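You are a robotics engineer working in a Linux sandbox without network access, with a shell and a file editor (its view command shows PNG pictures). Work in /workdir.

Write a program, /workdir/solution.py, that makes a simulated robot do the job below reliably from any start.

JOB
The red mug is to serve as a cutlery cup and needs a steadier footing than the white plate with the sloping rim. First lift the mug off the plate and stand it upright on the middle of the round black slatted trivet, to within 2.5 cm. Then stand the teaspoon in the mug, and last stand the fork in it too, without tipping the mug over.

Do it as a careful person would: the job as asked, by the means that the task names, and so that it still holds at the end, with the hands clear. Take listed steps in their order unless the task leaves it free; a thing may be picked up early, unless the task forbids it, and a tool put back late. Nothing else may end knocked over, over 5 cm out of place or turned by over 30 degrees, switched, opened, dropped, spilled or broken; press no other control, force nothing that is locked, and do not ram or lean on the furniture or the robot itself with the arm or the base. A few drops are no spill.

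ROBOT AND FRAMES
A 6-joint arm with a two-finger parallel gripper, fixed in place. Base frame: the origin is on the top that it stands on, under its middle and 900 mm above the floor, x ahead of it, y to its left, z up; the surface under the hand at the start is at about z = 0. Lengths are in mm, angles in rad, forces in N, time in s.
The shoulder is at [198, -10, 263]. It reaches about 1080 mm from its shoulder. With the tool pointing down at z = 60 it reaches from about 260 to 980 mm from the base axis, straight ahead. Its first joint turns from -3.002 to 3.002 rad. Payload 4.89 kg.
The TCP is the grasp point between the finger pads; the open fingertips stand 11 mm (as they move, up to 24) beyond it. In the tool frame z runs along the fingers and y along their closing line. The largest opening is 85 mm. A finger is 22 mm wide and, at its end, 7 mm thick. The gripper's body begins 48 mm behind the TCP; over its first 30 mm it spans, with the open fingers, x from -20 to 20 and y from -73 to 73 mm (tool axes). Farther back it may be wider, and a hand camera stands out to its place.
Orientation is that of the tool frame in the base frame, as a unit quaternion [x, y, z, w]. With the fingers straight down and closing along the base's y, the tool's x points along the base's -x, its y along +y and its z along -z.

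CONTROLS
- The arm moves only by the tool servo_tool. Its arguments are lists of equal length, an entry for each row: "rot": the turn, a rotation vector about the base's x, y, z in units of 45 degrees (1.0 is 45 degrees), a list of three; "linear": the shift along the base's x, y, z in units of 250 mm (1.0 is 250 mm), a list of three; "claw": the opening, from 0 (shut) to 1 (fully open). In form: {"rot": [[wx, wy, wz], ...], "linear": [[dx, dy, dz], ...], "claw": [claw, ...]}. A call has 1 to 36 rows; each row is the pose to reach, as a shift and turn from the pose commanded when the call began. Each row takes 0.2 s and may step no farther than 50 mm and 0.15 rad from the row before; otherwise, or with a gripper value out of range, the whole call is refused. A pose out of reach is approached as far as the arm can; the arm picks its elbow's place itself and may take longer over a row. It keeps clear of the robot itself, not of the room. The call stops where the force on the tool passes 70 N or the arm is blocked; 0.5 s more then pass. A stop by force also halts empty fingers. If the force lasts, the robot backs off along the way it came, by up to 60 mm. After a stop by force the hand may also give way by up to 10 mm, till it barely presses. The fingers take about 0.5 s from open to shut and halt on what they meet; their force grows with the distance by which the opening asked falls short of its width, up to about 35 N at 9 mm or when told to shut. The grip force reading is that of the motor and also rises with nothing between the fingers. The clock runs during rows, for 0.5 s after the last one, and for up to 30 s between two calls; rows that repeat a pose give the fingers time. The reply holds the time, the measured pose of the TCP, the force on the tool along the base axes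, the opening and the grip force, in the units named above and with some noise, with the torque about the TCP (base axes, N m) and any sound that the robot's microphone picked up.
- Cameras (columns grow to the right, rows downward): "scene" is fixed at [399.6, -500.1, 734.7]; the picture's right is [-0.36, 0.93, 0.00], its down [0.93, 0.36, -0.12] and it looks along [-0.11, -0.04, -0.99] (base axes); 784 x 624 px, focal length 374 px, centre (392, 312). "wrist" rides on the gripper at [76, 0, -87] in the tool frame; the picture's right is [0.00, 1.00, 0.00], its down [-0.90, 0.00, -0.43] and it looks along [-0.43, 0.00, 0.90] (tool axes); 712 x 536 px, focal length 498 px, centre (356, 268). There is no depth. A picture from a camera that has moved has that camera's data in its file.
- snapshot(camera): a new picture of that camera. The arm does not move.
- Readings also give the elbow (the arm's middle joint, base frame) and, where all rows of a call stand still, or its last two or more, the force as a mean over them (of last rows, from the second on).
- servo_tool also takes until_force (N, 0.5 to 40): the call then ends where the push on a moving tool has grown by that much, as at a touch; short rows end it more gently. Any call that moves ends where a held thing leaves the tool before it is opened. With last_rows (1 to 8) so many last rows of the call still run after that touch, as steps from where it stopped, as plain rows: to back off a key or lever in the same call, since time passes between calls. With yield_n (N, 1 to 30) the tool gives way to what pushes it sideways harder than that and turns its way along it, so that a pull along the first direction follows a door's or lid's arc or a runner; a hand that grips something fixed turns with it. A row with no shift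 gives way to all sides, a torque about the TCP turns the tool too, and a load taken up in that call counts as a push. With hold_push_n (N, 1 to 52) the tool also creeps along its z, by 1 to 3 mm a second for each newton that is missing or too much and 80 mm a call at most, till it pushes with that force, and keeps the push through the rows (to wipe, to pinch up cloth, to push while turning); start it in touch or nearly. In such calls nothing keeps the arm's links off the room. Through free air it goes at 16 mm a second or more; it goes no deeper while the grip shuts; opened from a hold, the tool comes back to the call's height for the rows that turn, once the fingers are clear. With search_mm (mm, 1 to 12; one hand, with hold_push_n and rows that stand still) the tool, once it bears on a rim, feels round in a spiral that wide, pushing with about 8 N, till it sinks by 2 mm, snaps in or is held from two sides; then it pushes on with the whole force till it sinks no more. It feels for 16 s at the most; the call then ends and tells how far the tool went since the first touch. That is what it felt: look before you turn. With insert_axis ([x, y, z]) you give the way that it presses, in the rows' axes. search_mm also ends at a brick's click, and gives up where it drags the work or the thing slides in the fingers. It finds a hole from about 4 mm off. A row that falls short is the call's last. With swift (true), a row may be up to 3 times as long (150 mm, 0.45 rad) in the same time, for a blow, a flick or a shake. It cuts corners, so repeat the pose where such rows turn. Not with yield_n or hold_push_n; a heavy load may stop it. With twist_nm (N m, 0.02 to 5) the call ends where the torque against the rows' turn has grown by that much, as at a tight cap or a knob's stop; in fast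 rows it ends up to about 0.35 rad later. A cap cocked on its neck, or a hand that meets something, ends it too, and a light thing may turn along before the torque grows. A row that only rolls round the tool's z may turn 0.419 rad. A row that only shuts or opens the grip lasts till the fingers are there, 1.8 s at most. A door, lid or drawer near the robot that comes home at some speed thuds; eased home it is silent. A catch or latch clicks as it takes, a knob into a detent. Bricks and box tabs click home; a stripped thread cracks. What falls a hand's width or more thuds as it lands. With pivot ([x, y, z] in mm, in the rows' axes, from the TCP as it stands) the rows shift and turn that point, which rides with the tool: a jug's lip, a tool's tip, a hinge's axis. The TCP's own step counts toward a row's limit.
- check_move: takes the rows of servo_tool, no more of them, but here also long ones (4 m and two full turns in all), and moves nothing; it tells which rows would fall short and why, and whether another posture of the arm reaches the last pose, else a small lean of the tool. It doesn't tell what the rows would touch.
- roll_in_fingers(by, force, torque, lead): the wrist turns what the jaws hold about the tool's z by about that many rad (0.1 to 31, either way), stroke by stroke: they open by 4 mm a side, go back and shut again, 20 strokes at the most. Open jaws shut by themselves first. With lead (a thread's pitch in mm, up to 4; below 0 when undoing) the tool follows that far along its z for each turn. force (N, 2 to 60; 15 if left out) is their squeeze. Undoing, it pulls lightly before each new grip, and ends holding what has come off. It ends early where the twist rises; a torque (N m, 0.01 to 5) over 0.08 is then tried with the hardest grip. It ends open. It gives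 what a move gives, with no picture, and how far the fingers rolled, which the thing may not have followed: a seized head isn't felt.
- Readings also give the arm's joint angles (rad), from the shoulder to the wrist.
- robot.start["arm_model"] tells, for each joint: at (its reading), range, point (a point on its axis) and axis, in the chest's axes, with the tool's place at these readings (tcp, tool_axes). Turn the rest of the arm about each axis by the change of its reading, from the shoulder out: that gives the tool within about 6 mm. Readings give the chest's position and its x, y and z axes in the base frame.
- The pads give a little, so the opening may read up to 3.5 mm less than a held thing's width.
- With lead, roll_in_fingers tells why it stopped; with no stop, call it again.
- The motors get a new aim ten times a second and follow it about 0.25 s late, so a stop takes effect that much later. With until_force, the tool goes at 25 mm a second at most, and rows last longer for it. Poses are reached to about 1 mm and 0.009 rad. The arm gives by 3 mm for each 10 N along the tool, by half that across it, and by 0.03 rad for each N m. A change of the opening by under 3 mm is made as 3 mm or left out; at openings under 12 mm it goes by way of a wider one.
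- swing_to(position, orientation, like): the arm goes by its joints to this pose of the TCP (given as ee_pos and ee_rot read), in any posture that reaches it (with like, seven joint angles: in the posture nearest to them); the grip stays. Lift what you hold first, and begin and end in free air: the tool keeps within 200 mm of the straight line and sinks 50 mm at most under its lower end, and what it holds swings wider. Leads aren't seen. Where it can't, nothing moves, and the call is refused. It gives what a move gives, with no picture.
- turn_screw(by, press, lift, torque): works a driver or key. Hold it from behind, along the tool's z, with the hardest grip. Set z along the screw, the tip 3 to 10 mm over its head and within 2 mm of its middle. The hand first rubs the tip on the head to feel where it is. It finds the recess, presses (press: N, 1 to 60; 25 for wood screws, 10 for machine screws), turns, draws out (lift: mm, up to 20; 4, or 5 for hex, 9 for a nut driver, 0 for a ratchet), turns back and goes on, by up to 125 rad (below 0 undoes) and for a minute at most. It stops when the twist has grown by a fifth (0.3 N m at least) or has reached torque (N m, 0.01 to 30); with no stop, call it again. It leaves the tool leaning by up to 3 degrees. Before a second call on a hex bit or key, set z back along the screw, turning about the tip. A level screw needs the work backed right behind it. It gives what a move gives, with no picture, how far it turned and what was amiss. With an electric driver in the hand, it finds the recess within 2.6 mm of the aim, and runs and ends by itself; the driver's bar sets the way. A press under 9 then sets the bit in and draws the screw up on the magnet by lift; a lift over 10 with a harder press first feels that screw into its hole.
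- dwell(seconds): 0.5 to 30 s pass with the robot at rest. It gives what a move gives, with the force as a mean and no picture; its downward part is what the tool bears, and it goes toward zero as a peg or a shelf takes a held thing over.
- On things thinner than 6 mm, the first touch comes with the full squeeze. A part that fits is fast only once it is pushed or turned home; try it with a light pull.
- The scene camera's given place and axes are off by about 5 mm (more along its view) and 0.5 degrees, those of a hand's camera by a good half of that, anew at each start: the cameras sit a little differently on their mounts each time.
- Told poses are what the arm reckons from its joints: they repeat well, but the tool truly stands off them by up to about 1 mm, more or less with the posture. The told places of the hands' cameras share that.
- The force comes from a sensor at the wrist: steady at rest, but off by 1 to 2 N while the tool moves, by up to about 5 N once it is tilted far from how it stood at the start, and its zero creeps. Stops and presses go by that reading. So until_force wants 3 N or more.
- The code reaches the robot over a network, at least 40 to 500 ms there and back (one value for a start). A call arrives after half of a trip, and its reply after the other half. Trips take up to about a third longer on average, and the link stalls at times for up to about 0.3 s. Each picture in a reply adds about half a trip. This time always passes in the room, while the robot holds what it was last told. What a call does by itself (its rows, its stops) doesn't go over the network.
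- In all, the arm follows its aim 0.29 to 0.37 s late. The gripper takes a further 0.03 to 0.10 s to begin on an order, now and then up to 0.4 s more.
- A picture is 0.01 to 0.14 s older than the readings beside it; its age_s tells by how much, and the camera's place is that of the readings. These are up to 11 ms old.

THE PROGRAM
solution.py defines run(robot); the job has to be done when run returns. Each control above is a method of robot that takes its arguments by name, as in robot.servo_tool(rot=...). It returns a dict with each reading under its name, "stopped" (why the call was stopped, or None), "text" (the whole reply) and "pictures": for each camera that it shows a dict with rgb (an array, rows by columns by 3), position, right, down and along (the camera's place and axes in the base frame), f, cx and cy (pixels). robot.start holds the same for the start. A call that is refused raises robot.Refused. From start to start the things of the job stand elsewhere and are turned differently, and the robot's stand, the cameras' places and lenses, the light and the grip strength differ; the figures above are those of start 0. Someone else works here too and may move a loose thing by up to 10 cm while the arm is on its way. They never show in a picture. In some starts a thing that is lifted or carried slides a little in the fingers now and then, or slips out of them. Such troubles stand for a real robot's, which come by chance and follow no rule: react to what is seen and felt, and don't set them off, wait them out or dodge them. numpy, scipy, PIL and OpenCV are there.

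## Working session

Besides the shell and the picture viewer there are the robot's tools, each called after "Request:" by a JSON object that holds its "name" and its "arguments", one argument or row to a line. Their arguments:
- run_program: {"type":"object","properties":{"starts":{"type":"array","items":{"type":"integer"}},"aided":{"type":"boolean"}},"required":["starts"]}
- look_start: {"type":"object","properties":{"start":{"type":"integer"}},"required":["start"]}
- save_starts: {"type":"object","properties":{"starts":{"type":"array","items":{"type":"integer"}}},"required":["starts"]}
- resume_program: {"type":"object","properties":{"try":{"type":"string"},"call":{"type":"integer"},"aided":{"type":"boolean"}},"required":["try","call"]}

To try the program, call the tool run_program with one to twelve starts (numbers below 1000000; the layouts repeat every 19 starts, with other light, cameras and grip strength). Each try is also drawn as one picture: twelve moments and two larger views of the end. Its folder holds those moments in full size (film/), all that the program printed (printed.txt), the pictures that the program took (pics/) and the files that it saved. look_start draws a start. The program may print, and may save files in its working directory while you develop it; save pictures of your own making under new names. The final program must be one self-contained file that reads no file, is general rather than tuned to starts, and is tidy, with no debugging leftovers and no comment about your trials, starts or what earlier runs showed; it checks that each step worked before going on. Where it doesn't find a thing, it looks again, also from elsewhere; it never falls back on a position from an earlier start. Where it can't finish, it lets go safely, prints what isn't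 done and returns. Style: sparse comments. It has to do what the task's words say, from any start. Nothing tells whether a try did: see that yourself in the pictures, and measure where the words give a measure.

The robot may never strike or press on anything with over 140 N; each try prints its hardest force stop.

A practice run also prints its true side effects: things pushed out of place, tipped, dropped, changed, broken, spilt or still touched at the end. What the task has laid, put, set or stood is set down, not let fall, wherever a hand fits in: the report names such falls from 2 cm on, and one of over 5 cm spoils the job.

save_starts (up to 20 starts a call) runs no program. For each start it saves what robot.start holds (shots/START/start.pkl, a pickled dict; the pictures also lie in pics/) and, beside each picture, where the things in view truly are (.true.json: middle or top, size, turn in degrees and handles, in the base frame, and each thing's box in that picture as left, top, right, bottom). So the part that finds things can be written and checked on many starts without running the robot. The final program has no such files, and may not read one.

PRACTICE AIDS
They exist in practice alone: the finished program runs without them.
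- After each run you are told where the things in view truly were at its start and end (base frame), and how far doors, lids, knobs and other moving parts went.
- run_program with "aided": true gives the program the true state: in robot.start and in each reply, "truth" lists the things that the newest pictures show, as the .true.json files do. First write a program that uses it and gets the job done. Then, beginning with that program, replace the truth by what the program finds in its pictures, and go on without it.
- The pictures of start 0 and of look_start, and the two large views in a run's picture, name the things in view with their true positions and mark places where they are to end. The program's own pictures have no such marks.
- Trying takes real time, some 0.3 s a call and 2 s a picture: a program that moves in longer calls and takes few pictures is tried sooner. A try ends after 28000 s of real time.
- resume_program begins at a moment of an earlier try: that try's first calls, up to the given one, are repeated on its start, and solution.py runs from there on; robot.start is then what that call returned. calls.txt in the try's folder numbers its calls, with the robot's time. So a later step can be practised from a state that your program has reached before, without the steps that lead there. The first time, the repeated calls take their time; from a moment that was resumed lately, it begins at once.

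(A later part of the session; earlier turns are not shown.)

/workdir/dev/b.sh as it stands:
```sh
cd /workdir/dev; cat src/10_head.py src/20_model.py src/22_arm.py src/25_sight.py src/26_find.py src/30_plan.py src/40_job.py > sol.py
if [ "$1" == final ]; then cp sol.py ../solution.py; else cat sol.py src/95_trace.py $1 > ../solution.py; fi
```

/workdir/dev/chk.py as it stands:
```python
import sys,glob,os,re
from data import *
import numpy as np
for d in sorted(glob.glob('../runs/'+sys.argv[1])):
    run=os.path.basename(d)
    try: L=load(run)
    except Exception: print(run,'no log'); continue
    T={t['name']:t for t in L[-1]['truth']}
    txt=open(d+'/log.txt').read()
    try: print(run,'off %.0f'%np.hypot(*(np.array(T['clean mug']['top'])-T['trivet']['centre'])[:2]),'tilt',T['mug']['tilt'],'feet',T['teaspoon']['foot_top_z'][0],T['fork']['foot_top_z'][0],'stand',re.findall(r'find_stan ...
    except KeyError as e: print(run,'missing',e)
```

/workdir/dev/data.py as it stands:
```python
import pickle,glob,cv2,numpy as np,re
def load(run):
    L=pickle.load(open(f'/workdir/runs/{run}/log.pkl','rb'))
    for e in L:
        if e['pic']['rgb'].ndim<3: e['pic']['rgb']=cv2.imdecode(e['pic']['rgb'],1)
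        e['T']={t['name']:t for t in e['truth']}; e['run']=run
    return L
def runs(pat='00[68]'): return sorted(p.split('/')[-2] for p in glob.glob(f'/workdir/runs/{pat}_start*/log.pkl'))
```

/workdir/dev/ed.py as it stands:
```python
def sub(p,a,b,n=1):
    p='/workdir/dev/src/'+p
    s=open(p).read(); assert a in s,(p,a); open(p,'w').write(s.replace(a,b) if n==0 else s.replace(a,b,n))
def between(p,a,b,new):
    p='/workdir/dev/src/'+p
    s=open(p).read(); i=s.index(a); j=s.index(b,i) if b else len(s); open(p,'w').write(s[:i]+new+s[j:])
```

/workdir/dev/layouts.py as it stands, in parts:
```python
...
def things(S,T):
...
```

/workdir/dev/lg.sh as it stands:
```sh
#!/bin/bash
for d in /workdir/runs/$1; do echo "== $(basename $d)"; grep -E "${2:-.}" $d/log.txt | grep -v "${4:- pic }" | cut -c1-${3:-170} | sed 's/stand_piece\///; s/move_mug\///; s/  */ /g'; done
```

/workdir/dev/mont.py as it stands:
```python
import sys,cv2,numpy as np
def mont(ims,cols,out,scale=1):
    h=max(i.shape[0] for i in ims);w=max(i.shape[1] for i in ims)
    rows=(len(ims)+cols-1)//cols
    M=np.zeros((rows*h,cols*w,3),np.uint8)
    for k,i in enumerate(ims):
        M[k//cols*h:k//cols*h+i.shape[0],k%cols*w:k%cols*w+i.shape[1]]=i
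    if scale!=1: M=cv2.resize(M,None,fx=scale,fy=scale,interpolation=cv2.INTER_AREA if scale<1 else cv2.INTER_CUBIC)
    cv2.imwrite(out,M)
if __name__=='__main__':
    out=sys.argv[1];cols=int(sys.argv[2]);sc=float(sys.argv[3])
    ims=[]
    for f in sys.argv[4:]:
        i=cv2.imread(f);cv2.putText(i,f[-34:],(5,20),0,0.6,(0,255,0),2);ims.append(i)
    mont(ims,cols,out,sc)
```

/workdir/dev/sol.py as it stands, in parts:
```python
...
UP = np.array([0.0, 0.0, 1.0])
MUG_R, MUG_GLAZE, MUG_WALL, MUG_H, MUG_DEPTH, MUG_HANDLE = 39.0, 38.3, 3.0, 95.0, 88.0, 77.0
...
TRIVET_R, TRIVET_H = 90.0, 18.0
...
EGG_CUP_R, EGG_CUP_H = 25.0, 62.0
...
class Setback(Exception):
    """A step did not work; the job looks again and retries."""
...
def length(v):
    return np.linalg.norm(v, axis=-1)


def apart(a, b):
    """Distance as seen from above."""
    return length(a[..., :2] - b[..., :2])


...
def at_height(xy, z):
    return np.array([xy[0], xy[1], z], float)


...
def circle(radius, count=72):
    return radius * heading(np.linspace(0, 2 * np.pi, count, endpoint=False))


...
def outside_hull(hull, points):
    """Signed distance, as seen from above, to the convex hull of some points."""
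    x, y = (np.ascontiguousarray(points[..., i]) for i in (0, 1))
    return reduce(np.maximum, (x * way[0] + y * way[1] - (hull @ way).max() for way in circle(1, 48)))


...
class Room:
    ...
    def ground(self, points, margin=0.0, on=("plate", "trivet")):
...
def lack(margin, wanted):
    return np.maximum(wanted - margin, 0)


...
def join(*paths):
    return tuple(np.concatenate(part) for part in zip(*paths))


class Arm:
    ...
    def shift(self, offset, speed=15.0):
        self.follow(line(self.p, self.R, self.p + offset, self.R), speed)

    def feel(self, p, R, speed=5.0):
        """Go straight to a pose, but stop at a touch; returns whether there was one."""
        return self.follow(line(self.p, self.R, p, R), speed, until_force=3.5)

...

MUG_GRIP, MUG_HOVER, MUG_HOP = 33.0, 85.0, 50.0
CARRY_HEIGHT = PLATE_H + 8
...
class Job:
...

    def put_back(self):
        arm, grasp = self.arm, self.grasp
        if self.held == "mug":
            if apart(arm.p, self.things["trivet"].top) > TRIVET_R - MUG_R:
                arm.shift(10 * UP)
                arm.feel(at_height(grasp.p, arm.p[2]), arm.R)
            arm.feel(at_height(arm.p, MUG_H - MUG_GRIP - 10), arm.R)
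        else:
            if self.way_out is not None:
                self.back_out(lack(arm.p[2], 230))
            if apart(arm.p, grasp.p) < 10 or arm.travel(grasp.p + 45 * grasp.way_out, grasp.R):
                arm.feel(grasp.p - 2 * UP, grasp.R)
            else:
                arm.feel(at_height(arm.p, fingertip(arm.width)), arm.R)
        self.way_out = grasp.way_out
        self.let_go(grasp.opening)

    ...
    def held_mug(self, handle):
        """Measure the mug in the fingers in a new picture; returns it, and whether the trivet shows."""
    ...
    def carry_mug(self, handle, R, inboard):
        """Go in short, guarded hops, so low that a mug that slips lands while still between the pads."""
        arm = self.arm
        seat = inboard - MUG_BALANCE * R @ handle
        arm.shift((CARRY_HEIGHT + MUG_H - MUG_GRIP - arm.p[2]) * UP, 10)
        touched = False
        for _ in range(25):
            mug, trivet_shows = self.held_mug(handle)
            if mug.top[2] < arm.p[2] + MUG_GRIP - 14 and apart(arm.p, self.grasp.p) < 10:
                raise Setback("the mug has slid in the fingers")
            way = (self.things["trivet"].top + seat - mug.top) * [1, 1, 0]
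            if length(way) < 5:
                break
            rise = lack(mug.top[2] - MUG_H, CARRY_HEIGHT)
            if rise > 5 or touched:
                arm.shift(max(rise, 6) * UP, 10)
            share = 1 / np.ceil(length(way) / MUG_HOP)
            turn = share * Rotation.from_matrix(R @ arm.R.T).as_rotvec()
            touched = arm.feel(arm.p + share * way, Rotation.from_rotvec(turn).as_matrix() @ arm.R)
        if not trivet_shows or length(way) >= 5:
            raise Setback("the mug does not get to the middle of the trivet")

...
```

```bash
cd /workdir/dev && cat > e1.py <<'E'
from ed import *
sub('30_plan.py','MUG_GRIP, MUG_HOVER, MUG_HOP = 33.0, 85.0, 50.0','MUG_GRIP, MUG_HOVER, MUG_HOP = 29.0, 81.0, 50.0')
sub('40_job.py','''    def put_back(self):
        arm, grasp = self.arm, self.grasp
        if self.held == "mug":
            if apart(arm.p, self.things["trivet"].top) > TRIVET_R - MUG_R:
                arm.shift(10 * UP)
                arm.feel(at_height(grasp.p, arm.p[2]), arm.R)
''','''    def has_footing(self):
        """Whether the held mug can be set straight down."""
        p = self.arm.p
        return apart(p, self.grasp.p) < 10 or np.ptp(self.room.ground(p + circle(MUG_R + 8))) < 2

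    def put_back(self):
        arm, grasp = self.arm, self.grasp
        if self.held == "mug":
            if not self.has_footing():
                goal = min(grasp.p, self.things["trivet"].top, key=partial(apart, arm.p))
                arm.shift(10 * UP)
                arm.feel(at_height(goal, arm.p[2]), arm.R)
''')
between('40_job.py','''        arm.shift((CARRY_HEIGHT + MUG_H - MUG_GRIP - arm.p[2]) * UP, 10)''','''            if rise > 5 or touched:''','''        height, cup = CARRY_HEIGHT, self.things.get("egg cup")
        if cup and outside_hull(np.array([arm.p, self.things["trivet"].top]), cup.top) < cup.radius + MUG_HANDLE:
            height = EGG_CUP_H + 8
        arm.shift((height + MUG_H - MUG_GRIP - arm.p[2]) * UP, 10)
        touched = False
        for _ in range(25):
            mug, trivet_shows = self.held_mug(handle)
            way = (self.things["trivet"].top + seat - mug.top) * [1, 1, 0]
            if length(way) < 5:
                break
            if mug.top[2] < arm.p[2] + MUG_GRIP - 14 and self.has_footing():
                raise Setback("the mug has slid in the fingers")
            rise = lack(mug.top[2] - MUG_H, height)
''')
E
python e1.py && ./b.sh && grep -n mug_balls sol.py; awk 'length>120' sol.py; python -c "import sol"
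```

```text
(no output)
```

Request:
{"name": "run_program", "arguments": {
  "starts": [34,32,29,9,12,36],
  "aided": true
}}

```text
start 34: the program ran to its end; ended at 231 s after 112 calls; force stops 0; side effects: none; picture: runs/024_start34/film.png
truly, at the start (base frame, mm): mug middle [545.0, -250.0, 54.0], turned -180.0 degrees; trivet middle [510.0, 67.0, 9.0], turned -80.0 degrees; teaspoon middle [350.0, -131.0, 7.0], turned 115.0 degrees; clean mug top [563.0, -250.0, 13.0], turned -180.0 degrees; fork middle [297.0, -292.0, 11.0], turned -179.0 degrees; dinner plate middle [566.0, -230.0, 13.0], turned 180.0 degrees; egg cup middle [346.0, -350.0, 31.0], turned 180.0 degrees
truly, at the end (base frame, mm): mug middle [497.0, 57.0, 66.0], turned -180.0 degrees; trivet middle [510.0, 67.0, 9.0], turned -80.0 degrees; teaspoon middle [525.0, 53.0, 83.0], turned 124.0 degrees; clean mug top [515.0, 57.0, 25.0], turned -180.0 degrees; fork middle [500.0, 78.0, 104.0], turned 118.0 degrees; dinner plate middle [566.0, -230.0, 13.0], turned -180.0 degrees
Setback: stopped in row 6: the held thing left the tool.
Done: the mug stands 8 mm from the trivet's middle, with the teaspoon and the fork in it.

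start 32: the program ran to its end; ended at 375 s after 190 calls; force stops 0; side effects: none; picture: runs/024_start32/film.png
truly, at the start (base frame, mm): mug middle [548.0, -256.0, 54.0], turned -180.0 degrees; trivet middle [734.0, 39.0, 9.0], turned -5.0 degrees; teaspoon middle [378.0, -23.0, 7.0], turned 174.0 degrees; clean mug top [566.0, -256.0, 13.0], turned -180.0 degrees; fork middle [298.0, -225.0, 11.0], turned -82.0 degrees
truly, at the end (base frame, mm): mug middle [719.0, 37.0, 66.0], turned -180.0 degrees; trivet middle [734.0, 39.0, 9.0], turned -5.0 degrees; teaspoon middle [738.0, 48.0, 86.0], turned 73.0 degrees; clean mug top [736.0, 37.0, 25.0], turned -180.0 degrees; fork middle [760.0, 50.0, 105.0], turned 47.0 degrees; dinner plate middle [584.0, -230.0, 13.0], turned -180.0 degrees
Setback: stopped in row 8: the held thing left the tool.
Setback: stopped in row 6: the held thing left the tool.
Done: the mug stands 3 mm from the trivet's middle, with the teaspoon and the fork in it.

start 29: the program ran to its end; ended at 170 s after 94 calls; force stops 0; side effects: none; picture: runs/024_start29/film.png
truly, at the start (base frame, mm): mug middle [498.0, -255.0, 54.0], turned -180.0 degrees; trivet middle [514.0, 54.0, 9.0], turned -77.0 degrees; teaspoon middle [350.0, 50.0, 7.0], turned -90.0 degrees; clean mug top [516.0, -255.0, 13.0], turned -180.0 degrees; fork middle [267.0, -34.0, 11.0], turned -69.0 degrees; egg cup middle [300.0, -350.0, 31.0], turned 180.0 degrees; dinner plate middle [520.0, -230.0, 13.0], turned 180.0 degrees
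truly, at the end (base frame, mm): mug middle [497.0, 43.0, 66.0], turned -180.0 degrees; trivet middle [514.0, 54.0, 9.0], turned -77.0 degrees; teaspoon middle [518.0, 38.0, 84.0], turned -77.0 degrees; clean mug top [515.0, 43.0, 25.0], turned -180.0 degrees; fork middle [506.0, 67.0, 105.0], turned 98.0 degrees; dinner plate middle [520.0, -230.0, 13.0], turned -180.0 degrees
Done: the mug stands 10 mm from the trivet's middle, with the teaspoon and the fork in it.

start 9: the program ran to its end; ended at 229 s after 108 calls; force stops 0; side effects: none; picture: runs/024_start9/film.png
truly, at the start (base frame, mm): mug middle [530.0, -144.0, 54.0], turned -180.0 degrees; trivet middle [661.0, 160.0, 9.0], turned 116.0 degrees; teaspoon middle [412.0, 168.0, 7.0], turned -162.0 degrees; clean mug top [548.0, -144.0, 13.0], turned -180.0 degrees; fork middle [317.0, 26.0, 11.0], turned -12.0 degrees; dinner plate middle [565.0, -130.0, 13.0], turned 180.0 degrees; egg cup middle [345.0, -250.0, 31.0], turned 180.0 degrees
truly, at the end (base frame, mm): mug middle [649.0, 151.0, 66.0], turned 180.0 degrees; trivet middle [661.0, 160.0, 9.0], turned 116.0 degrees; teaspoon middle [671.0, 147.0, 84.0], turned -44.0 degrees; clean mug top [667.0, 151.0, 25.0], turned 180.0 degrees; fork middle [646.0, 167.0, 105.0], turned 126.0 degrees; dinner plate middle [565.0, -130.0, 13.0], turned 180.0 degrees
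Setback: the fork is not between the fingers.
Done: the mug stands 8 mm from the trivet's middle, with the teaspoon and the fork in it.

start 12: the program ran to its end; ended at 295 s after 149 calls; force stops 0; side effects: none; picture: runs/024_start12/film.png
truly, at the start (base frame, mm): mug middle [532.0, -231.0, 54.0], turned -180.0 degrees; trivet middle [752.0, 87.0, 9.0], turned 91.0 degrees; teaspoon middle [365.0, 41.0, 7.0], turned -129.0 degrees; clean mug top [550.0, -231.0, 13.0], turned -180.0 degrees; fork middle [305.0, -106.0, 11.0], turned -24.0 degrees; dinner plate middle [589.0, -230.0, 13.0], turned -180.0 degrees; egg cup middle [369.0, -350.0, 31.0], turned 180.0 degrees
truly, at the end (base frame, mm): mug middle [748.0, 78.0, 66.0], turned -177.0 degrees; trivet middle [752.0, 87.0, 9.0], turned 91.0 degrees; teaspoon middle [784.0, 78.0, 86.0], turned -142.0 degrees; clean mug top [765.0, 79.0, 25.0], turned -177.0 degrees; fork middle [785.0, 63.0, 104.0], turned -31.0 degrees
Setback: stopped in row 6: the held thing left the tool.
Setback: stopped in row 6: the held thing left the tool.
Done: the mug stands 14 mm from the trivet's middle, with the teaspoon and the fork in it.

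start 36: the program ran to its end; ended at 401 s after 199 calls; force stops 0; side effects: none; picture: runs/024_start36/film.png
truly, at the start (base frame, mm): mug middle [659.0, -208.0, 54.0], turned -180.0 degrees; trivet middle [641.0, 69.0, 9.0], turned -83.0 degrees; teaspoon middle [423.0, 60.0, 7.0], turned 92.0 degrees; clean mug top [677.0, -208.0, 13.0], turned -180.0 degrees; fork middle [305.0, -156.0, 11.0], turned -110.0 degrees; dinner plate middle [676.0, -180.0, 13.0], turned 180.0 degrees; egg cup middle [456.0, -300.0, 31.0], turned 180.0 degrees
truly, at the end (base frame, mm): mug middle [626.0, 66.0, 66.0], turned -180.0 degrees; trivet middle [641.0, 69.0, 9.0], turned -83.0 degrees; teaspoon middle [644.0, 72.0, 84.0], turned 108.0 degrees; clean mug top [644.0, 66.0, 25.0], turned -180.0 degrees; fork middle [641.0, 40.0, 105.0], turned -82.0 degrees; dinner plate middle [676.0, -180.0, 13.0], turned -180.0 degrees
Setback: the teaspoon is not between the fingers.
Setback: stopped in row 6: the held thing left the tool.
Setback: stopped in row 6: the held thing left the tool.
Setback: stopped in row 6: the held thing left the tool.
Setback: stopped in row 6: the held thing left the tool.
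Setback: stopped in row 6: the held thing left the tool.
Done: the mug stands 5 mm from the trivet's middle, with the teaspoon and the fork in it.
```

```bash
cd /workdir/dev && python chk.py '024*'; ./lg.sh '024_start3[46]' 'held_mug|STOP|##|close_on|let_go|approach|raise' 150
```

```text
024_start12 off 15 tilt 0 feet 19.0 23.0 stand ['0.39', '0.45'] pics 41 cpu 69 rss 251
024_start29 off 11 tilt 0 feet 23.0 21.0 stand ['0.25', '0.25', '0.32', '0.43'] pics 28 cpu 35 rss 209
024_start32 off 3 tilt 0 feet 23.0 23.0 stand ['0.36', '0.49'] pics 54 cpu 100 rss 278
024_start34 off 11 tilt 0 feet 19.0 23.0 stand ['0.48', '0.47'] pics 32 cpu 51 rss 231
024_start36 off 4 tilt 0 feet 23.0 23.0 stand ['0.35', '0.39'] pics 50 cpu 111 rss 235
024_start9 off 11 tilt 0 feet 23.0 22.0 stand ['0.39', '0.48'] pics 31 cpu 44 rss 226
== 024_start34
 20 fit_held_mug 0.84 err [ 0.7 -0.9 -0.2] tilt 0 sag -0 at [ 564. -250. 71.]
 22 close_on mug w 77.5 off [ 0. -0.2 -0. ] tau 0
 24 fit_held_mug 0.86 err [ 0.9 0.1 -2.3] tilt 0 sag 1 at [ 564. -250. 99.]
 28 fit_held_mug 0.87 err [ 0.4 -0.2 -0.9] tilt 0 sag 0 at [ 557. -206. 99.]
 31 fit_held_mug 0.86 err [ 1.6 0. -2.6] tilt 0 sag 1 at [ 550. -162. 99.]
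 34 fit_held_mug 0.87 err [ 0.4 -0.4 -0.3] tilt 0 sag -0 at [ 543. -118. 99.]
 37 fit_held_mug 0.90 err [ 0.4 0. -1.3] tilt 0 sag -0 at [537. -74. 99.]
 41 fit_held_mug 0.87 err [ 1.2 0.1 -0.8] tilt 0 sag -0 at [530. -31. 99.]
 44 fit_held_mug 0.88 err [ 1.3 -0.7 -1.2] tilt 0 sag 0 at [523. 13. 99.]
 47 fit_held_mug 0.90 err [ 0.6 -0.6 -1.2] tilt 0 sag 0 at [516. 57. 99.]
 50 STOP stopped in row 6: the force on the tool changed by as much a [] at [516.6 57.3 83.3] w 77.3 F [-0.3, -0.4, -2.7]
 50 fit_held_mug 0.91 err [ 1.1 0.3 -1. ] tilt 0 sag 0 at [517. 57. 83.]
 52 let_go at [515.7 56.9 83.3] tau 0
 82 approach end 1 s -20 tilt 20 roll 0 side -1 open 26 bite 3.5 cost 2.2
 94 close_on teaspoon w 7.6 off [0.3 0.2 0.2] tau 20
 112 let_go at [516.6 56.4 120. ] tau 45
 143 approach end -1 s 6 tilt 20 roll -0 side 1 open 24 bite 7.5 cost 1.6
 156 close_on fork w 7.6 off [-0.9 0.2 -0. ] tau 20
 158 STOP stopped in row 6: the held thing left the tool; the commande [] at [ 287.7 -291.5 71.8] w 0.0 F [-0.5, 0.0, -1.2]
 158 raise stopped in row 6: the held thing left the tool [ 287.7 -291.5 71.8]
 158 ## Setback: stopped in row 6: the held thing left the tool.
 187 approach end -1 s 6 tilt 28 roll 0 side 1 open 24 bite 7.5 cost 1.5
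 197 STOP stopped in row 7: the force on the tool changed by as much a [] at [ 300.1 -291.6 26.2] w 23.9 F [-1.5, 0.4, 0.0]
 202 close_on fork w 7.1 off [-0.5 -0.2 -0.4] tau 28
 224 let_go at [507.6 66.9 137.9] tau 30
 230 ## Done: the mug stands 8 mm from the trivet's middle, with the teaspoon and the fork in it.
== 024_start36
 18 fit_held_mug 0.88 err [ 0.5 -1.7 1.5] tilt 0 sag -1 at [ 678. -209. 72.]
 20 close_on mug w 76.8 off [ 0. -0.1 0.8] tau 0
 22 fit_held_mug 0.87 err [ 0.7 -1.6 0.9] tilt 0 sag 1 at [ 678. -209. 99.]
 25 fit_held_mug 0.89 err [ 1. -0.7 -0.3] tilt 0 sag 1 at [ 673. -163. 99.]
 28 fit_held_mug 0.87 err [ 0.9 -0.6 -0.7] tilt 0 sag 1 at [ 667. -117. 98.]
 31 fit_held_mug 0.90 err [ 0.2 -0.7 0.8] tilt 0 sag 0 at [661. -72. 99.]
 34 fit_held_mug 0.91 err [ 1.2 -0.6 0.7] tilt 0 sag -0 at [656. -26. 98.]
 38 fit_held_mug 0.90 err [ 1.2 -0.6 -0.3] tilt 0 sag 0 at [650. 20. 99.]
 41 fit_held_mug 0.92 err [ 0.5 -0.8 0.6] tilt 0 sag -0 at [645. 65. 99.]
 43 STOP stopped in row 6: the force on the tool changed by as much a [] at [645.2 65.3 84.9] w 76.8 F [0.3, -0.3, -2.6]
 43 fit_held_mug 0.90 err [ 0.7 -0.7 1.4] tilt 0 sag -0 at [645. 65. 85.]
 45 let_go at [645.2 65.3 84.9] tau 0
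 72 approach end -1 s 12 tilt 20 roll 0 side 1 open 23 bite 9.1 cost 0.0
 80 raise the teaspoon is not between the fingers [424.2 71.8 27. ]
 80 ## Setback: the teaspoon is not between the fingers.
 104 approach end -1 s 12 tilt 36 roll 0 side 1 open 23 bite 10.2 cost 0.5
 116 close_on teaspoon w 6.0 off [-0.6 0.3 0.1] tau 36
 118 STOP stopped in row 6: the held thing left the tool; the commande [] at [510.1 94. 59.5] w 0.0 F [-1.1, -1.2, -1.1]
 118 raise stopped in row 6: the held thing left the tool [510.1 94. 59.5]
 118 ## Setback: stopped in row 6: the held thing left the tool.
 143 approach end -1 s 12 tilt 28 roll 0 side 1 open 23 bite 9.2 cost 0.1
 152 STOP stopped in row 5: the force on the tool changed by as much a [] at [515.8 75.7 26.7] w 22.8 F [-0.6, -0.9, 0.7]
 157 close_on teaspoon w 6.0 off [-0.2 1.5 -0.2] tau 28
 159 STOP stopped in row 6: the held thing left the tool; the commande [] at [508.8 95.1 66.8] w 0.0 F [-0.9, -1.3, -0.4]
 159 raise stopped in row 6: the held thing left the tool [508.8 95.1 66.8]
 159 ## Setback: stopped in row 6: the held thing left the tool.
 184 approach end -1 s 12 tilt 28 roll 0 side 1 open 23 bite 9.2 cost 0.1
 193 STOP stopped in row 6: the force on the tool changed by as much a [] at [516.5 77.8 27. ] w 23.1 F [-1.3, -0.9, -0.3]
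 198 close_on teaspoon w 6.0 off [-0.2 1.7 0.5] tau 28
 199 STOP stopped in row 6: the held thing left the tool; the commande [] at [509.4 97.1 66.9] w 0.0 F [-0.9, -1.1, -0.2]
 199 raise stopped in row 6: the held thing left the tool [509.4 97.1 66.9]
 199 ## Setback: stopped in row 6: the held thing left the tool.
 224 approach end -1 s 12 tilt 28 roll -0 side 1 open 23 bite 9.9 cost 0.0
 234 STOP stopped in row 7: the force on the tool changed by as much a [] at [512.3 78.7 27. ] w 23.1 F [-1.1, -1.6, -0.2]
 238 close_on teaspoon w 6.0 off [0.2 0.6 0. ] tau 28
 240 STOP stopped in row 6: the held thing left the tool; the commande [] at [511.8 78.9 71.9] w 0.0 F [-0.7, -1.2, -0.9]
 240 raise stopped in row 6: the held thing left the tool [511.8 78.9 71.9]
 240 ## Setback: stopped in row 6: the held thing left the tool.
 266 approach end -1 s 12 tilt 28 roll 0 side 1 open 23 bite 9.9 cost 0.1
 275 STOP stopped in row 6: the force on the tool changed by as much a [] at [514.3 63.5 26.8] w 23.1 F [-0.8, -1.3, 1.0]
 279 close_on teaspoon w 6.0 off [-0.5 2. -0.2] tau 28
 281 STOP stopped in row 6: the held thing left the tool; the commande [] at [502.4 81.5 66.7] w 0.0 F [-1.1, -0.6, 0.0]
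 281 raise stopped in row 6: the held thing left the tool [502.4 81.5 66.7]
 281 ## Setback: stopped in row 6: the held thing left the tool.
 304 approach end -1 s 12 tilt 28 roll -0 side 1 open 23 bite 9.4 cost 0.0
 313 STOP stopped in row 6: the force on the tool changed by as much a [] at [516.4 66.7 26.8] w 22.8 F [-1.4, -1.5, 0.5]
 318 close_on teaspoon w 6.0 off [-0. 0.3 0.1] tau 28
 333 STOP stopped in row 21: the force on the tool changed by as much [] at [643.8 69.5 120.3] w 5.6 F [0.6, 1.0, 1.6]
 335 let_go at [644.3 68.5 119.9] tau 29
 362 approach end -1 s 6 tilt 20 roll 0 side 1 open 24 bite 7.5 cost 1.6
 375 close_on fork w 7.5 off [-0.4 0.1 -0. ] tau 20
 394 let_go at [632.3 54.8 140.7] tau 45
 401 ## Done: the mug stands 5 mm from the trivet's middle, with the teaspoon and the fork in it.
```

```bash
cd /workdir/dev && cat > t38.py <<'E'
import glob,re,os
for d in sorted(glob.glob('../runs/0[12]*')):
    if not os.path.exists(d+'/log.txt'): continue
    L=open(d+'/log.txt').read().split('\n')
    out=[];ap=''
    for l in L:
        m=re.search(r'approach end (\S+) s (\S+) tilt (\S+).* bite (\S+)',l)
        if m: ap='s%s/t%s/b%s'%(m[2],m[3],m[4])
        m=re.search(r'close_on (\w+) w (\S+)',l)
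        if m: out.append(m[1][:1]+(':'+ap if m[1]!='mug' else '')); t0=float(l.split()[0])
        if out and ('left the tool' in l and 'STOP' in l): out[-1]+=' SLIP@%d'%(float(l.split()[0])-t0)
        if out and ('raise' in l and ('slipped' in l or 'slid' in l)): out[-1]+=' SLID@%d'%(float(l.split()[0])-t0)
    s=' | '.join(out)
    if 'SLI' in s: print(os.path.basename(d),s)
E
python t38.py
```

```text
012_start18 m | t:s7/t20/b9.1 | f:s4/t20/b2.2 SLIP@2
013_start18 m | t:s7/t20/b9.3 | f:s3/t20/b2.4 SLIP@4
014_start18 m | t:s7/t20/b9.4 | f:s3/t20/b2.4 SLIP@2 | f:s0/t44/b4.8 SLIP@5 | f:s-1/t47/b7.4
014_start9 m | m | t:s-15/t44/b3.9 SLIP@2 | t:s-17/t20/b4.1 | f:s2/t20/b7.4 SLIP@6 | f:s2/t20/b7.5
015_start12 m | t:s-16/t28/b3.2 SLIP@2 | t:s-17/t20/b4.3 SLIP@5
016_start12 m SLIP@3 | m | m | t:s-20/t28/b3.4 SLIP@2 | t:s-20/t28/b3.2
016_start9 m SLIP@3 | m | t:s12/t20/b9.3
017_start12 m | t:s-20/t44/b4.3 SLIP@2 | t:s-20/t28/b2.9 SLIP@5 | t:s12/t20/b9.7 SLIP@2 | t:s12/t20/b9.4 SLIP@2 | t:s12/t20/b9.3 | f:s6/t36/b8.4
017_start9 m SLIP@3 | m | t:s12/t20/b9.3 | f:s6/t20/b7.5
019_start20 m | t:s-20/t28/b3.1 SLIP@1 | t:s-20/t20/b4.2 | t:s-20/t20/b4.1 SLIP@2 | t:s-20/t20/b3.9 SLIP@6 | t:s12/t20/b9.8 | f:s6/t28/b7.5 | f:s6/t20/b7.5
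020_start29 m SLID@2 | m
020_start32 m SLID@2 | m
021_start29 m | t:s12/t36/b9.9 SLIP@2 | t:s12/t36/b10.7 | f:s6/t20/b-0.2 SLIP@6 | f:s6/t44/b9.7
021_start34 m SLIP@6 | m | t:s12/t20/b6.1
021_start35 m | t:s12/t20/b9.3 SLIP@2 | t:s12/t20/b9.7 | f:s6/t28/b7.7
021_start40 m SLIP@6 | m | t:s-20/t20/b3.2
022_start32 m SLIP@6 | m SLID@2 | m | t:s-20/t28/b3.6 | f:s6/t10/b8.3 SLIP@5 | f:s6/t20/b7.8
022_start34 m SLID@2 | m SLIP@6
022_start36 m | t:s12/t20/b9.1 SLIP@2 | t:s12/t20/b9.8 SLIP@4 | t:s12/t20/b9.2 SLIP@2 | t:s12/t20/b9.8 SLIP@2 | t:s12/t20/b9.8 | f:s6/t20/b8.6
023_start9 m SLIP@10 | m
024_start12 m | t:s-20/t28/b3.3 SLIP@2 | t:s-20/t20/b4.2 SLIP@2 | t:s-20/t28/b2.9 | f:s6/t20/b7.9
024_start32 m | t:s-20/t28/b3.1 SLIP@5 | t:s12/t20/b9.7 SLIP@2 | t:s12/t28/b9.3 | f:s6/t20/b7.4
024_start34 m | t:s-20/t20/b3.5 | f:s6/t20/b7.5 SLIP@2 | f:s6/t28/b7.5
024_start36 m | t:s12/t36/b10.2 SLIP@2 | t:s12/t28/b9.2 SLIP@2 | t:s12/t28/b9.2 SLIP@1 | t:s12/t28/b9.9 SLIP@2 | t:s12/t28/b9.9 SLIP@2 | t:s12/t28/b9.4 | f:s6/t20/b7.5
```

Request:
{"name": "run_program", "arguments": {
  "starts": [51,52,53,54,55,56],
  "aided": true
}}

```text
start 51: the program ran to its end; ended at 199 s after 90 calls; force stops 0; side effects: none; picture: runs/025_start51/film.png
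truly, at the start (base frame, mm): mug middle [548.0, -256.0, 54.0], turned -180.0 degrees; trivet middle [734.0, 39.0, 9.0], turned -5.0 degrees; teaspoon middle [378.0, -23.0, 7.0], turned 174.0 degrees; clean mug top [566.0, -256.0, 13.0], turned -180.0 degrees; fork middle [298.0, -225.0, 11.0], turned -82.0 degrees; dinner plate middle [584.0, -230.0, 13.0], turned 180.0 degrees
truly, at the end (base frame, mm): mug middle [717.0, 35.0, 66.0], turned 180.0 degrees; trivet middle [734.0, 39.0, 9.0], turned -5.0 degrees; teaspoon middle [753.0, 32.0, 87.0], turned -174.0 degrees; clean mug top [735.0, 35.0, 25.0], turned 180.0 degrees; fork middle [752.0, 14.0, 107.0], turned -46.0 degrees; dinner plate middle [584.0, -230.0, 13.0], turned 180.0 degrees
Done: the mug stands 3 mm from the trivet's middle, with the teaspoon and the fork in it.

start 52: the program ran to its end; ended at 177 s after 93 calls; force stops 0; side effects: none; picture: runs/025_start52/film.png
truly, at the start (base frame, mm): mug middle [560.0, -200.0, 54.0], turned -180.0 degrees; trivet middle [702.0, 99.0, 9.0], turned 124.0 degrees; teaspoon middle [374.0, 68.0, 7.0], turned -97.0 degrees; clean mug top [578.0, -200.0, 13.0], turned -180.0 degrees; fork middle [256.0, -169.0, 11.0], turned -63.0 degrees; egg cup middle [352.0, -300.0, 31.0], turned 180.0 degrees; dinner plate middle [572.0, -180.0, 13.0], turned 180.0 degrees
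truly, at the end (base frame, mm): mug middle [685.0, 96.0, 66.0], turned 180.0 degrees; trivet middle [702.0, 99.0, 9.0], turned 124.0 degrees; teaspoon middle [706.0, 91.0, 84.0], turned -92.0 degrees; clean mug top [703.0, 96.0, 25.0], turned 180.0 degrees; fork middle [700.0, 121.0, 105.0], turned 79.0 degrees; dinner plate middle [572.0, -180.0, 13.0], turned 180.0 degrees
Done: the mug stands 1 mm from the trivet's middle, with the teaspoon and the fork in it.

start 53: the program ran to its end; ended at 202 s after 95 calls; force stops 0; side effects: none; picture: runs/025_start53/film.png
truly, at the start (base frame, mm): mug middle [545.0, -250.0, 54.0], turned -180.0 degrees; trivet middle [510.0, 67.0, 9.0], turned -80.0 degrees; teaspoon middle [350.0, -131.0, 7.0], turned 115.0 degrees; clean mug top [563.0, -250.0, 13.0], turned -180.0 degrees; fork middle [297.0, -292.0, 11.0], turned -179.0 degrees; egg cup middle [346.0, -350.0, 31.0], turned 180.0 degrees; dinner plate middle [566.0, -230.0, 13.0], turned 180.0 degrees
truly, at the end (base frame, mm): mug middle [494.0, 52.0, 66.0], turned -180.0 degrees; trivet middle [510.0, 67.0, 9.0], turned -80.0 degrees; teaspoon middle [506.0, 54.0, 86.0], turned -68.0 degrees; clean mug top [512.0, 52.0, 25.0], turned -180.0 degrees; fork middle [500.0, 75.0, 105.0], turned 111.0 degrees; dinner plate middle [566.0, -230.0, 13.0], turned 180.0 degrees
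Done: the mug stands 13 mm from the trivet's middle, with the teaspoon and the fork in it.

start 54: the program ran to its end; ended at 203 s after 116 calls; force stops 0; side effects: none; picture: runs/025_start54/film.png
truly, at the start (base frame, mm): mug middle [266.0, -440.0, 54.0], turned 136.0 degrees; trivet middle [567.0, -318.0, 9.0], turned -129.0 degrees; teaspoon middle [339.0, -71.0, 7.0], turned -24.0 degrees; clean mug top [279.0, -453.0, 13.0], turned 136.0 degrees; fork middle [233.0, -233.0, 11.0], turned -135.0 degrees; dinner plate middle [304.0, -417.0, 13.0], turned 135.0 degrees
truly, at the end (base frame, mm): mug middle [556.0, -309.0, 66.0], turned 137.0 degrees; trivet middle [567.0, -318.0, 9.0], turned -129.0 degrees; teaspoon middle [575.0, -321.0, 84.0], turned -32.0 degrees; clean mug top [569.0, -321.0, 25.0], turned 137.0 degrees; fork middle [587.0, -339.0, 104.0], turned -32.0 degrees; dinner plate middle [304.0, -417.0, 13.0], turned 135.0 degrees
Setback: the fingers missed the teaspoon.
Done: the mug stands 3 mm from the trivet's middle, with the teaspoon and the fork in it.

start 55: the program ran to its end; ended at 348 s after 291 calls; force stops 0; side effects: none; picture: runs/025_start55/film.png
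truly, at the start (base frame, mm): mug middle [659.0, -208.0, 54.0], turned -180.0 degrees; trivet middle [641.0, 69.0, 9.0], turned -83.0 degrees; teaspoon middle [423.0, 60.0, 7.0], turned 92.0 degrees; clean mug top [677.0, -208.0, 13.0], turned -180.0 degrees; fork middle [305.0, -156.0, 11.0], turned -110.0 degrees
truly, at the end (base frame, mm): mug middle [648.0, -78.0, 69.0], turned -175.0 degrees; trivet middle [641.0, 69.0, 9.0], turned -83.0 degrees; teaspoon middle [423.0, 60.0, 7.0], turned 92.0 degrees; clean mug top [665.0, -71.0, 29.0], turned -175.0 degrees; fork middle [305.0, -156.0, 11.0], turned -110.0 degrees; dinner plate middle [676.0, -178.0, 13.0], turned 180.0 degrees; egg cup middle [456.0, -300.0, 31.0], turned 180.0 degrees
Setback: the mug slipped out.
Setback: the mug is no longer there.
Setback: the mug is no longer there.
Setback: the mug is no longer there.
Setback: the mug is no longer there.
Setback: the mug is no longer there.
Setback: the mug is no longer there.
Setback: the mug is no longer there.
Setback: the mug is no longer there.
Setback: the mug is no longer there.
Setback: the mug is no longer there.
Setback: the mug is no longer there.
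Setback: the mug is no longer there.
Setback: the mug is no longer there.
Setback: the mug is no longer there.
Setback: the mug is no longer there.
Setback: the mug is no longer there.
Setback: the mug is no longer there.
Setback: the mug is no longer there.
Setback: the mug is no longer there.
Setback: the mug is no longer there.
Setback: the mug is no longer there.
Setback: the mug is no longer there.
Setback: the mug is no longer there.
Setback: the mug is no longer there.
Not done: stand the mug on the trivet; stand the teaspoon in the mug; stand the fork in the mug.

start 56: the program ran to its end; ended at 291 s after 126 calls; force stops 0; side effects: none; picture: runs/025_start56/film.png
truly, at the start (base frame, mm): mug middle [42.0, -484.0, 54.0], turned 90.0 degrees; trivet middle [298.0, -616.0, 9.0], turned 89.0 degrees; teaspoon middle [265.0, -291.0, 7.0], turned -125.0 degrees; clean mug top [42.0, -502.0, 13.0], turned 90.0 degrees; fork middle [50.0, -269.0, 11.0], turned -15.0 degrees; dinner plate middle [20.0, -482.0, 13.0], turned 90.0 degrees; egg cup middle [-100.0, -262.0, 31.0], turned 90.0 degrees
truly, at the end (base frame, mm): mug middle [285.0, -602.0, 66.0], turned 90.0 degrees; trivet middle [298.0, -616.0, 9.0], turned 89.0 degrees; teaspoon middle [289.0, -623.0, 84.0], turned -65.0 degrees; clean mug top [285.0, -620.0, 25.0], turned 90.0 degrees; fork middle [277.0, -643.0, 104.0], turned -111.0 degrees; dinner plate middle [20.0, -482.0, 13.0], turned 90.0 degrees
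Setback: stopped in row 6: the held thing left the tool.
Done: the mug stands 12 mm from the trivet's middle, with the teaspoon and the fork in it.
```

```bash
cd /workdir/dev && ./lg.sh '025_start55' '.' 150 zzzz | head -60; cat pick2.py
```

```text
== 025_start55
 0 camera_offset [-3.9 -0.7 1.9] 0.74
 0 find_trivet 0.82 at [640. 66. 18.]
 3 pic 0 wrist work/locate/examine [631. 65. 213.]
 3 find_trivet 0.95 err [ 1.9 -2.4]
 10 pic 1 wrist work/locate/examine [ 621. -144. 235.]
 10 find_mug 0.99 err [-1.5 2.5 -2. ] tilt 0
 10 find_plate 0.33
 16 pic 2 wrist work/take_mug [ 675. -206. 151.]
 16 camera_offset [-4. -0.8 1.9] 0.75
 16 find_mug 0.94 err [1. 0.2 0.2] tilt 0
 22 pic 3 wrist work/take_mug [ 679. -208. 72.]
 22 fit_held_mug 0.85 err [ 1. 0.2 -0.1] tilt 0 sag 0 at [ 678. -208. 72.]
 24 close_on mug w 76.8 off [0.1 0. 0. ] tau 0
 26 pic 4 wrist work/carry_mug/held_mug [ 678. -208. 99.]
 26 fit_held_mug 0.86 err [ 0.6 0.3 -0.5] tilt 0 sag 0 at [ 678. -208. 99.]
 26 find_trivet 0.00 none
 30 pic 5 wrist work/carry_mug/held_mug [ 673. -161. 99.]
 30 fit_held_mug 0.89 err [ 1.3 0.6 -0.5] tilt 0 sag 0 at [ 673. -161. 99.]
 30 find_trivet 0.01 err [ 90.3 -132.6]
 33 STOP stopped in row 9: the force on the tool changed by as much a [] at [ 669.4 -128.4 99.8] w 77.9 F [0.3, 0.9, 2.2]
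 33 pic 6 wrist work/carry_mug/held_mug [ 669. -128. 100.]
 33 fit_held_mug 0.75 err [-2.1 2.6 1.1] tilt 3 sag 23 at [ 669. -128. 100.]
 33 find_trivet 0.08 err [ 52.9 -152.6]
 39 STOP stopped in row 10: the force on the tool changed by as much [] at [664.9 -89.9 121. ] w 78.9 F [1.0, -0.1, 0.2]
 39 pic 7 wrist work/carry_mug/held_mug [665. -90. 121.]
 39 fit_held_mug 0.78 err [-1.1 0.1 -2.5] tilt 2 sag 32 at [665. -90. 121.]
 39 find_trivet 0.50 err [ -6.9 -12.2]
 44 STOP stopped in row 8: the force on the tool changed by as much a [] at [662.1 -60.4 132.6] w 66.0 F [0.1, -0.2, 0.1]
 44 pic 8 wrist work/carry_mug/held_mug [662. -60. 133.]
 44 raise the mug slipped out [662.1 -60.4 132.6]
 44 ## Setback: the mug slipped out.
 51 pic 9 wrist work/locate/examine [640. 42. 213.]
 51 find_trivet 0.94 err [ 2.2 -3.4]
 54 pic 10 wrist work/locate/examine [673. -43. 242.]
 54 find_mug 0.64 err [ 2.9 -7.4 -12.9] tilt 8
 57 pic 11 wrist work/take_mug [670. -84. 161.]
 57 find_mug 0.53 err [ 3. -6.6 -12.6] tilt 8
 57 raise the mug is no longer there [669.6 -83.8 160.6]
 57 ## Setback: the mug is no longer there.
 64 pic 12 wrist work/locate/examine [636. 62. 214.]
 64 find_trivet 0.94 err [ 2.4 -2.3]
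 67 pic 13 wrist work/locate/examine [670. -64. 245.]
 67 find_mug 0.81 err [ 1.8 -4.5 -8.2] tilt 8
 70 pic 14 wrist work/take_mug [668. -81. 166.]
 70 find_mug 0.53 err [ 3.2 -6.7 -12.8] tilt 8
 70 raise the mug is no longer there [667.8 -81.4 165.6]
 70 ## Setback: the mug is no longer there.
 76 pic 15 wrist work/locate/examine [642. 42. 212.]
 76 find_trivet 0.94 err [ 2.1 -4.1]
 79 pic 16 wrist work/locate/examine [674. -82. 251.]
 79 find_mug 0.81 err [ 2.1 -5.6 -8.5] tilt 8
 82 pic 17 wrist work/take_mug [668. -81. 165.]
 82 find_mug 0.53 err [ 3.2 -7. -13.2] tilt 8
 82 raise the mug is no longer there [667.5 -81.4 165.4]
 82 ## Setback: the mug is no longer there.
 88 pic 18 wrist work/locate/examine [641. 40. 213.]
 88 find_trivet 0.94 err [ 2.2 -3.7]
 92 pic 19 wrist work/locate/examine [674. -83. 251.]
 92 find_mug 0.81 err [ 2. -5.7 -8.4] tilt 8
import sys,cv2
from data import *
from mont import mont
ims=[]
for a in sys.argv[3:]:
    run,idx=a.split(':'); L=load(run)
    for i in map(int,idx.split(',')):
        e=L[i]; im=e['pic']['rgb'][:,:,::-1].copy(); cv2.putText(im,f"{run[4:]} {i} {e['tag'].split('/')[-1]}",(5,25),0,0.8,(0,255,0),2); ims.append(cv2.resize(im,(712,536)))
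n=int(sys.argv[1])
while len(ims)%n: ims.append(ims[0]*0)
mont(ims,n,'a.png',float(sys.argv[2]))
```

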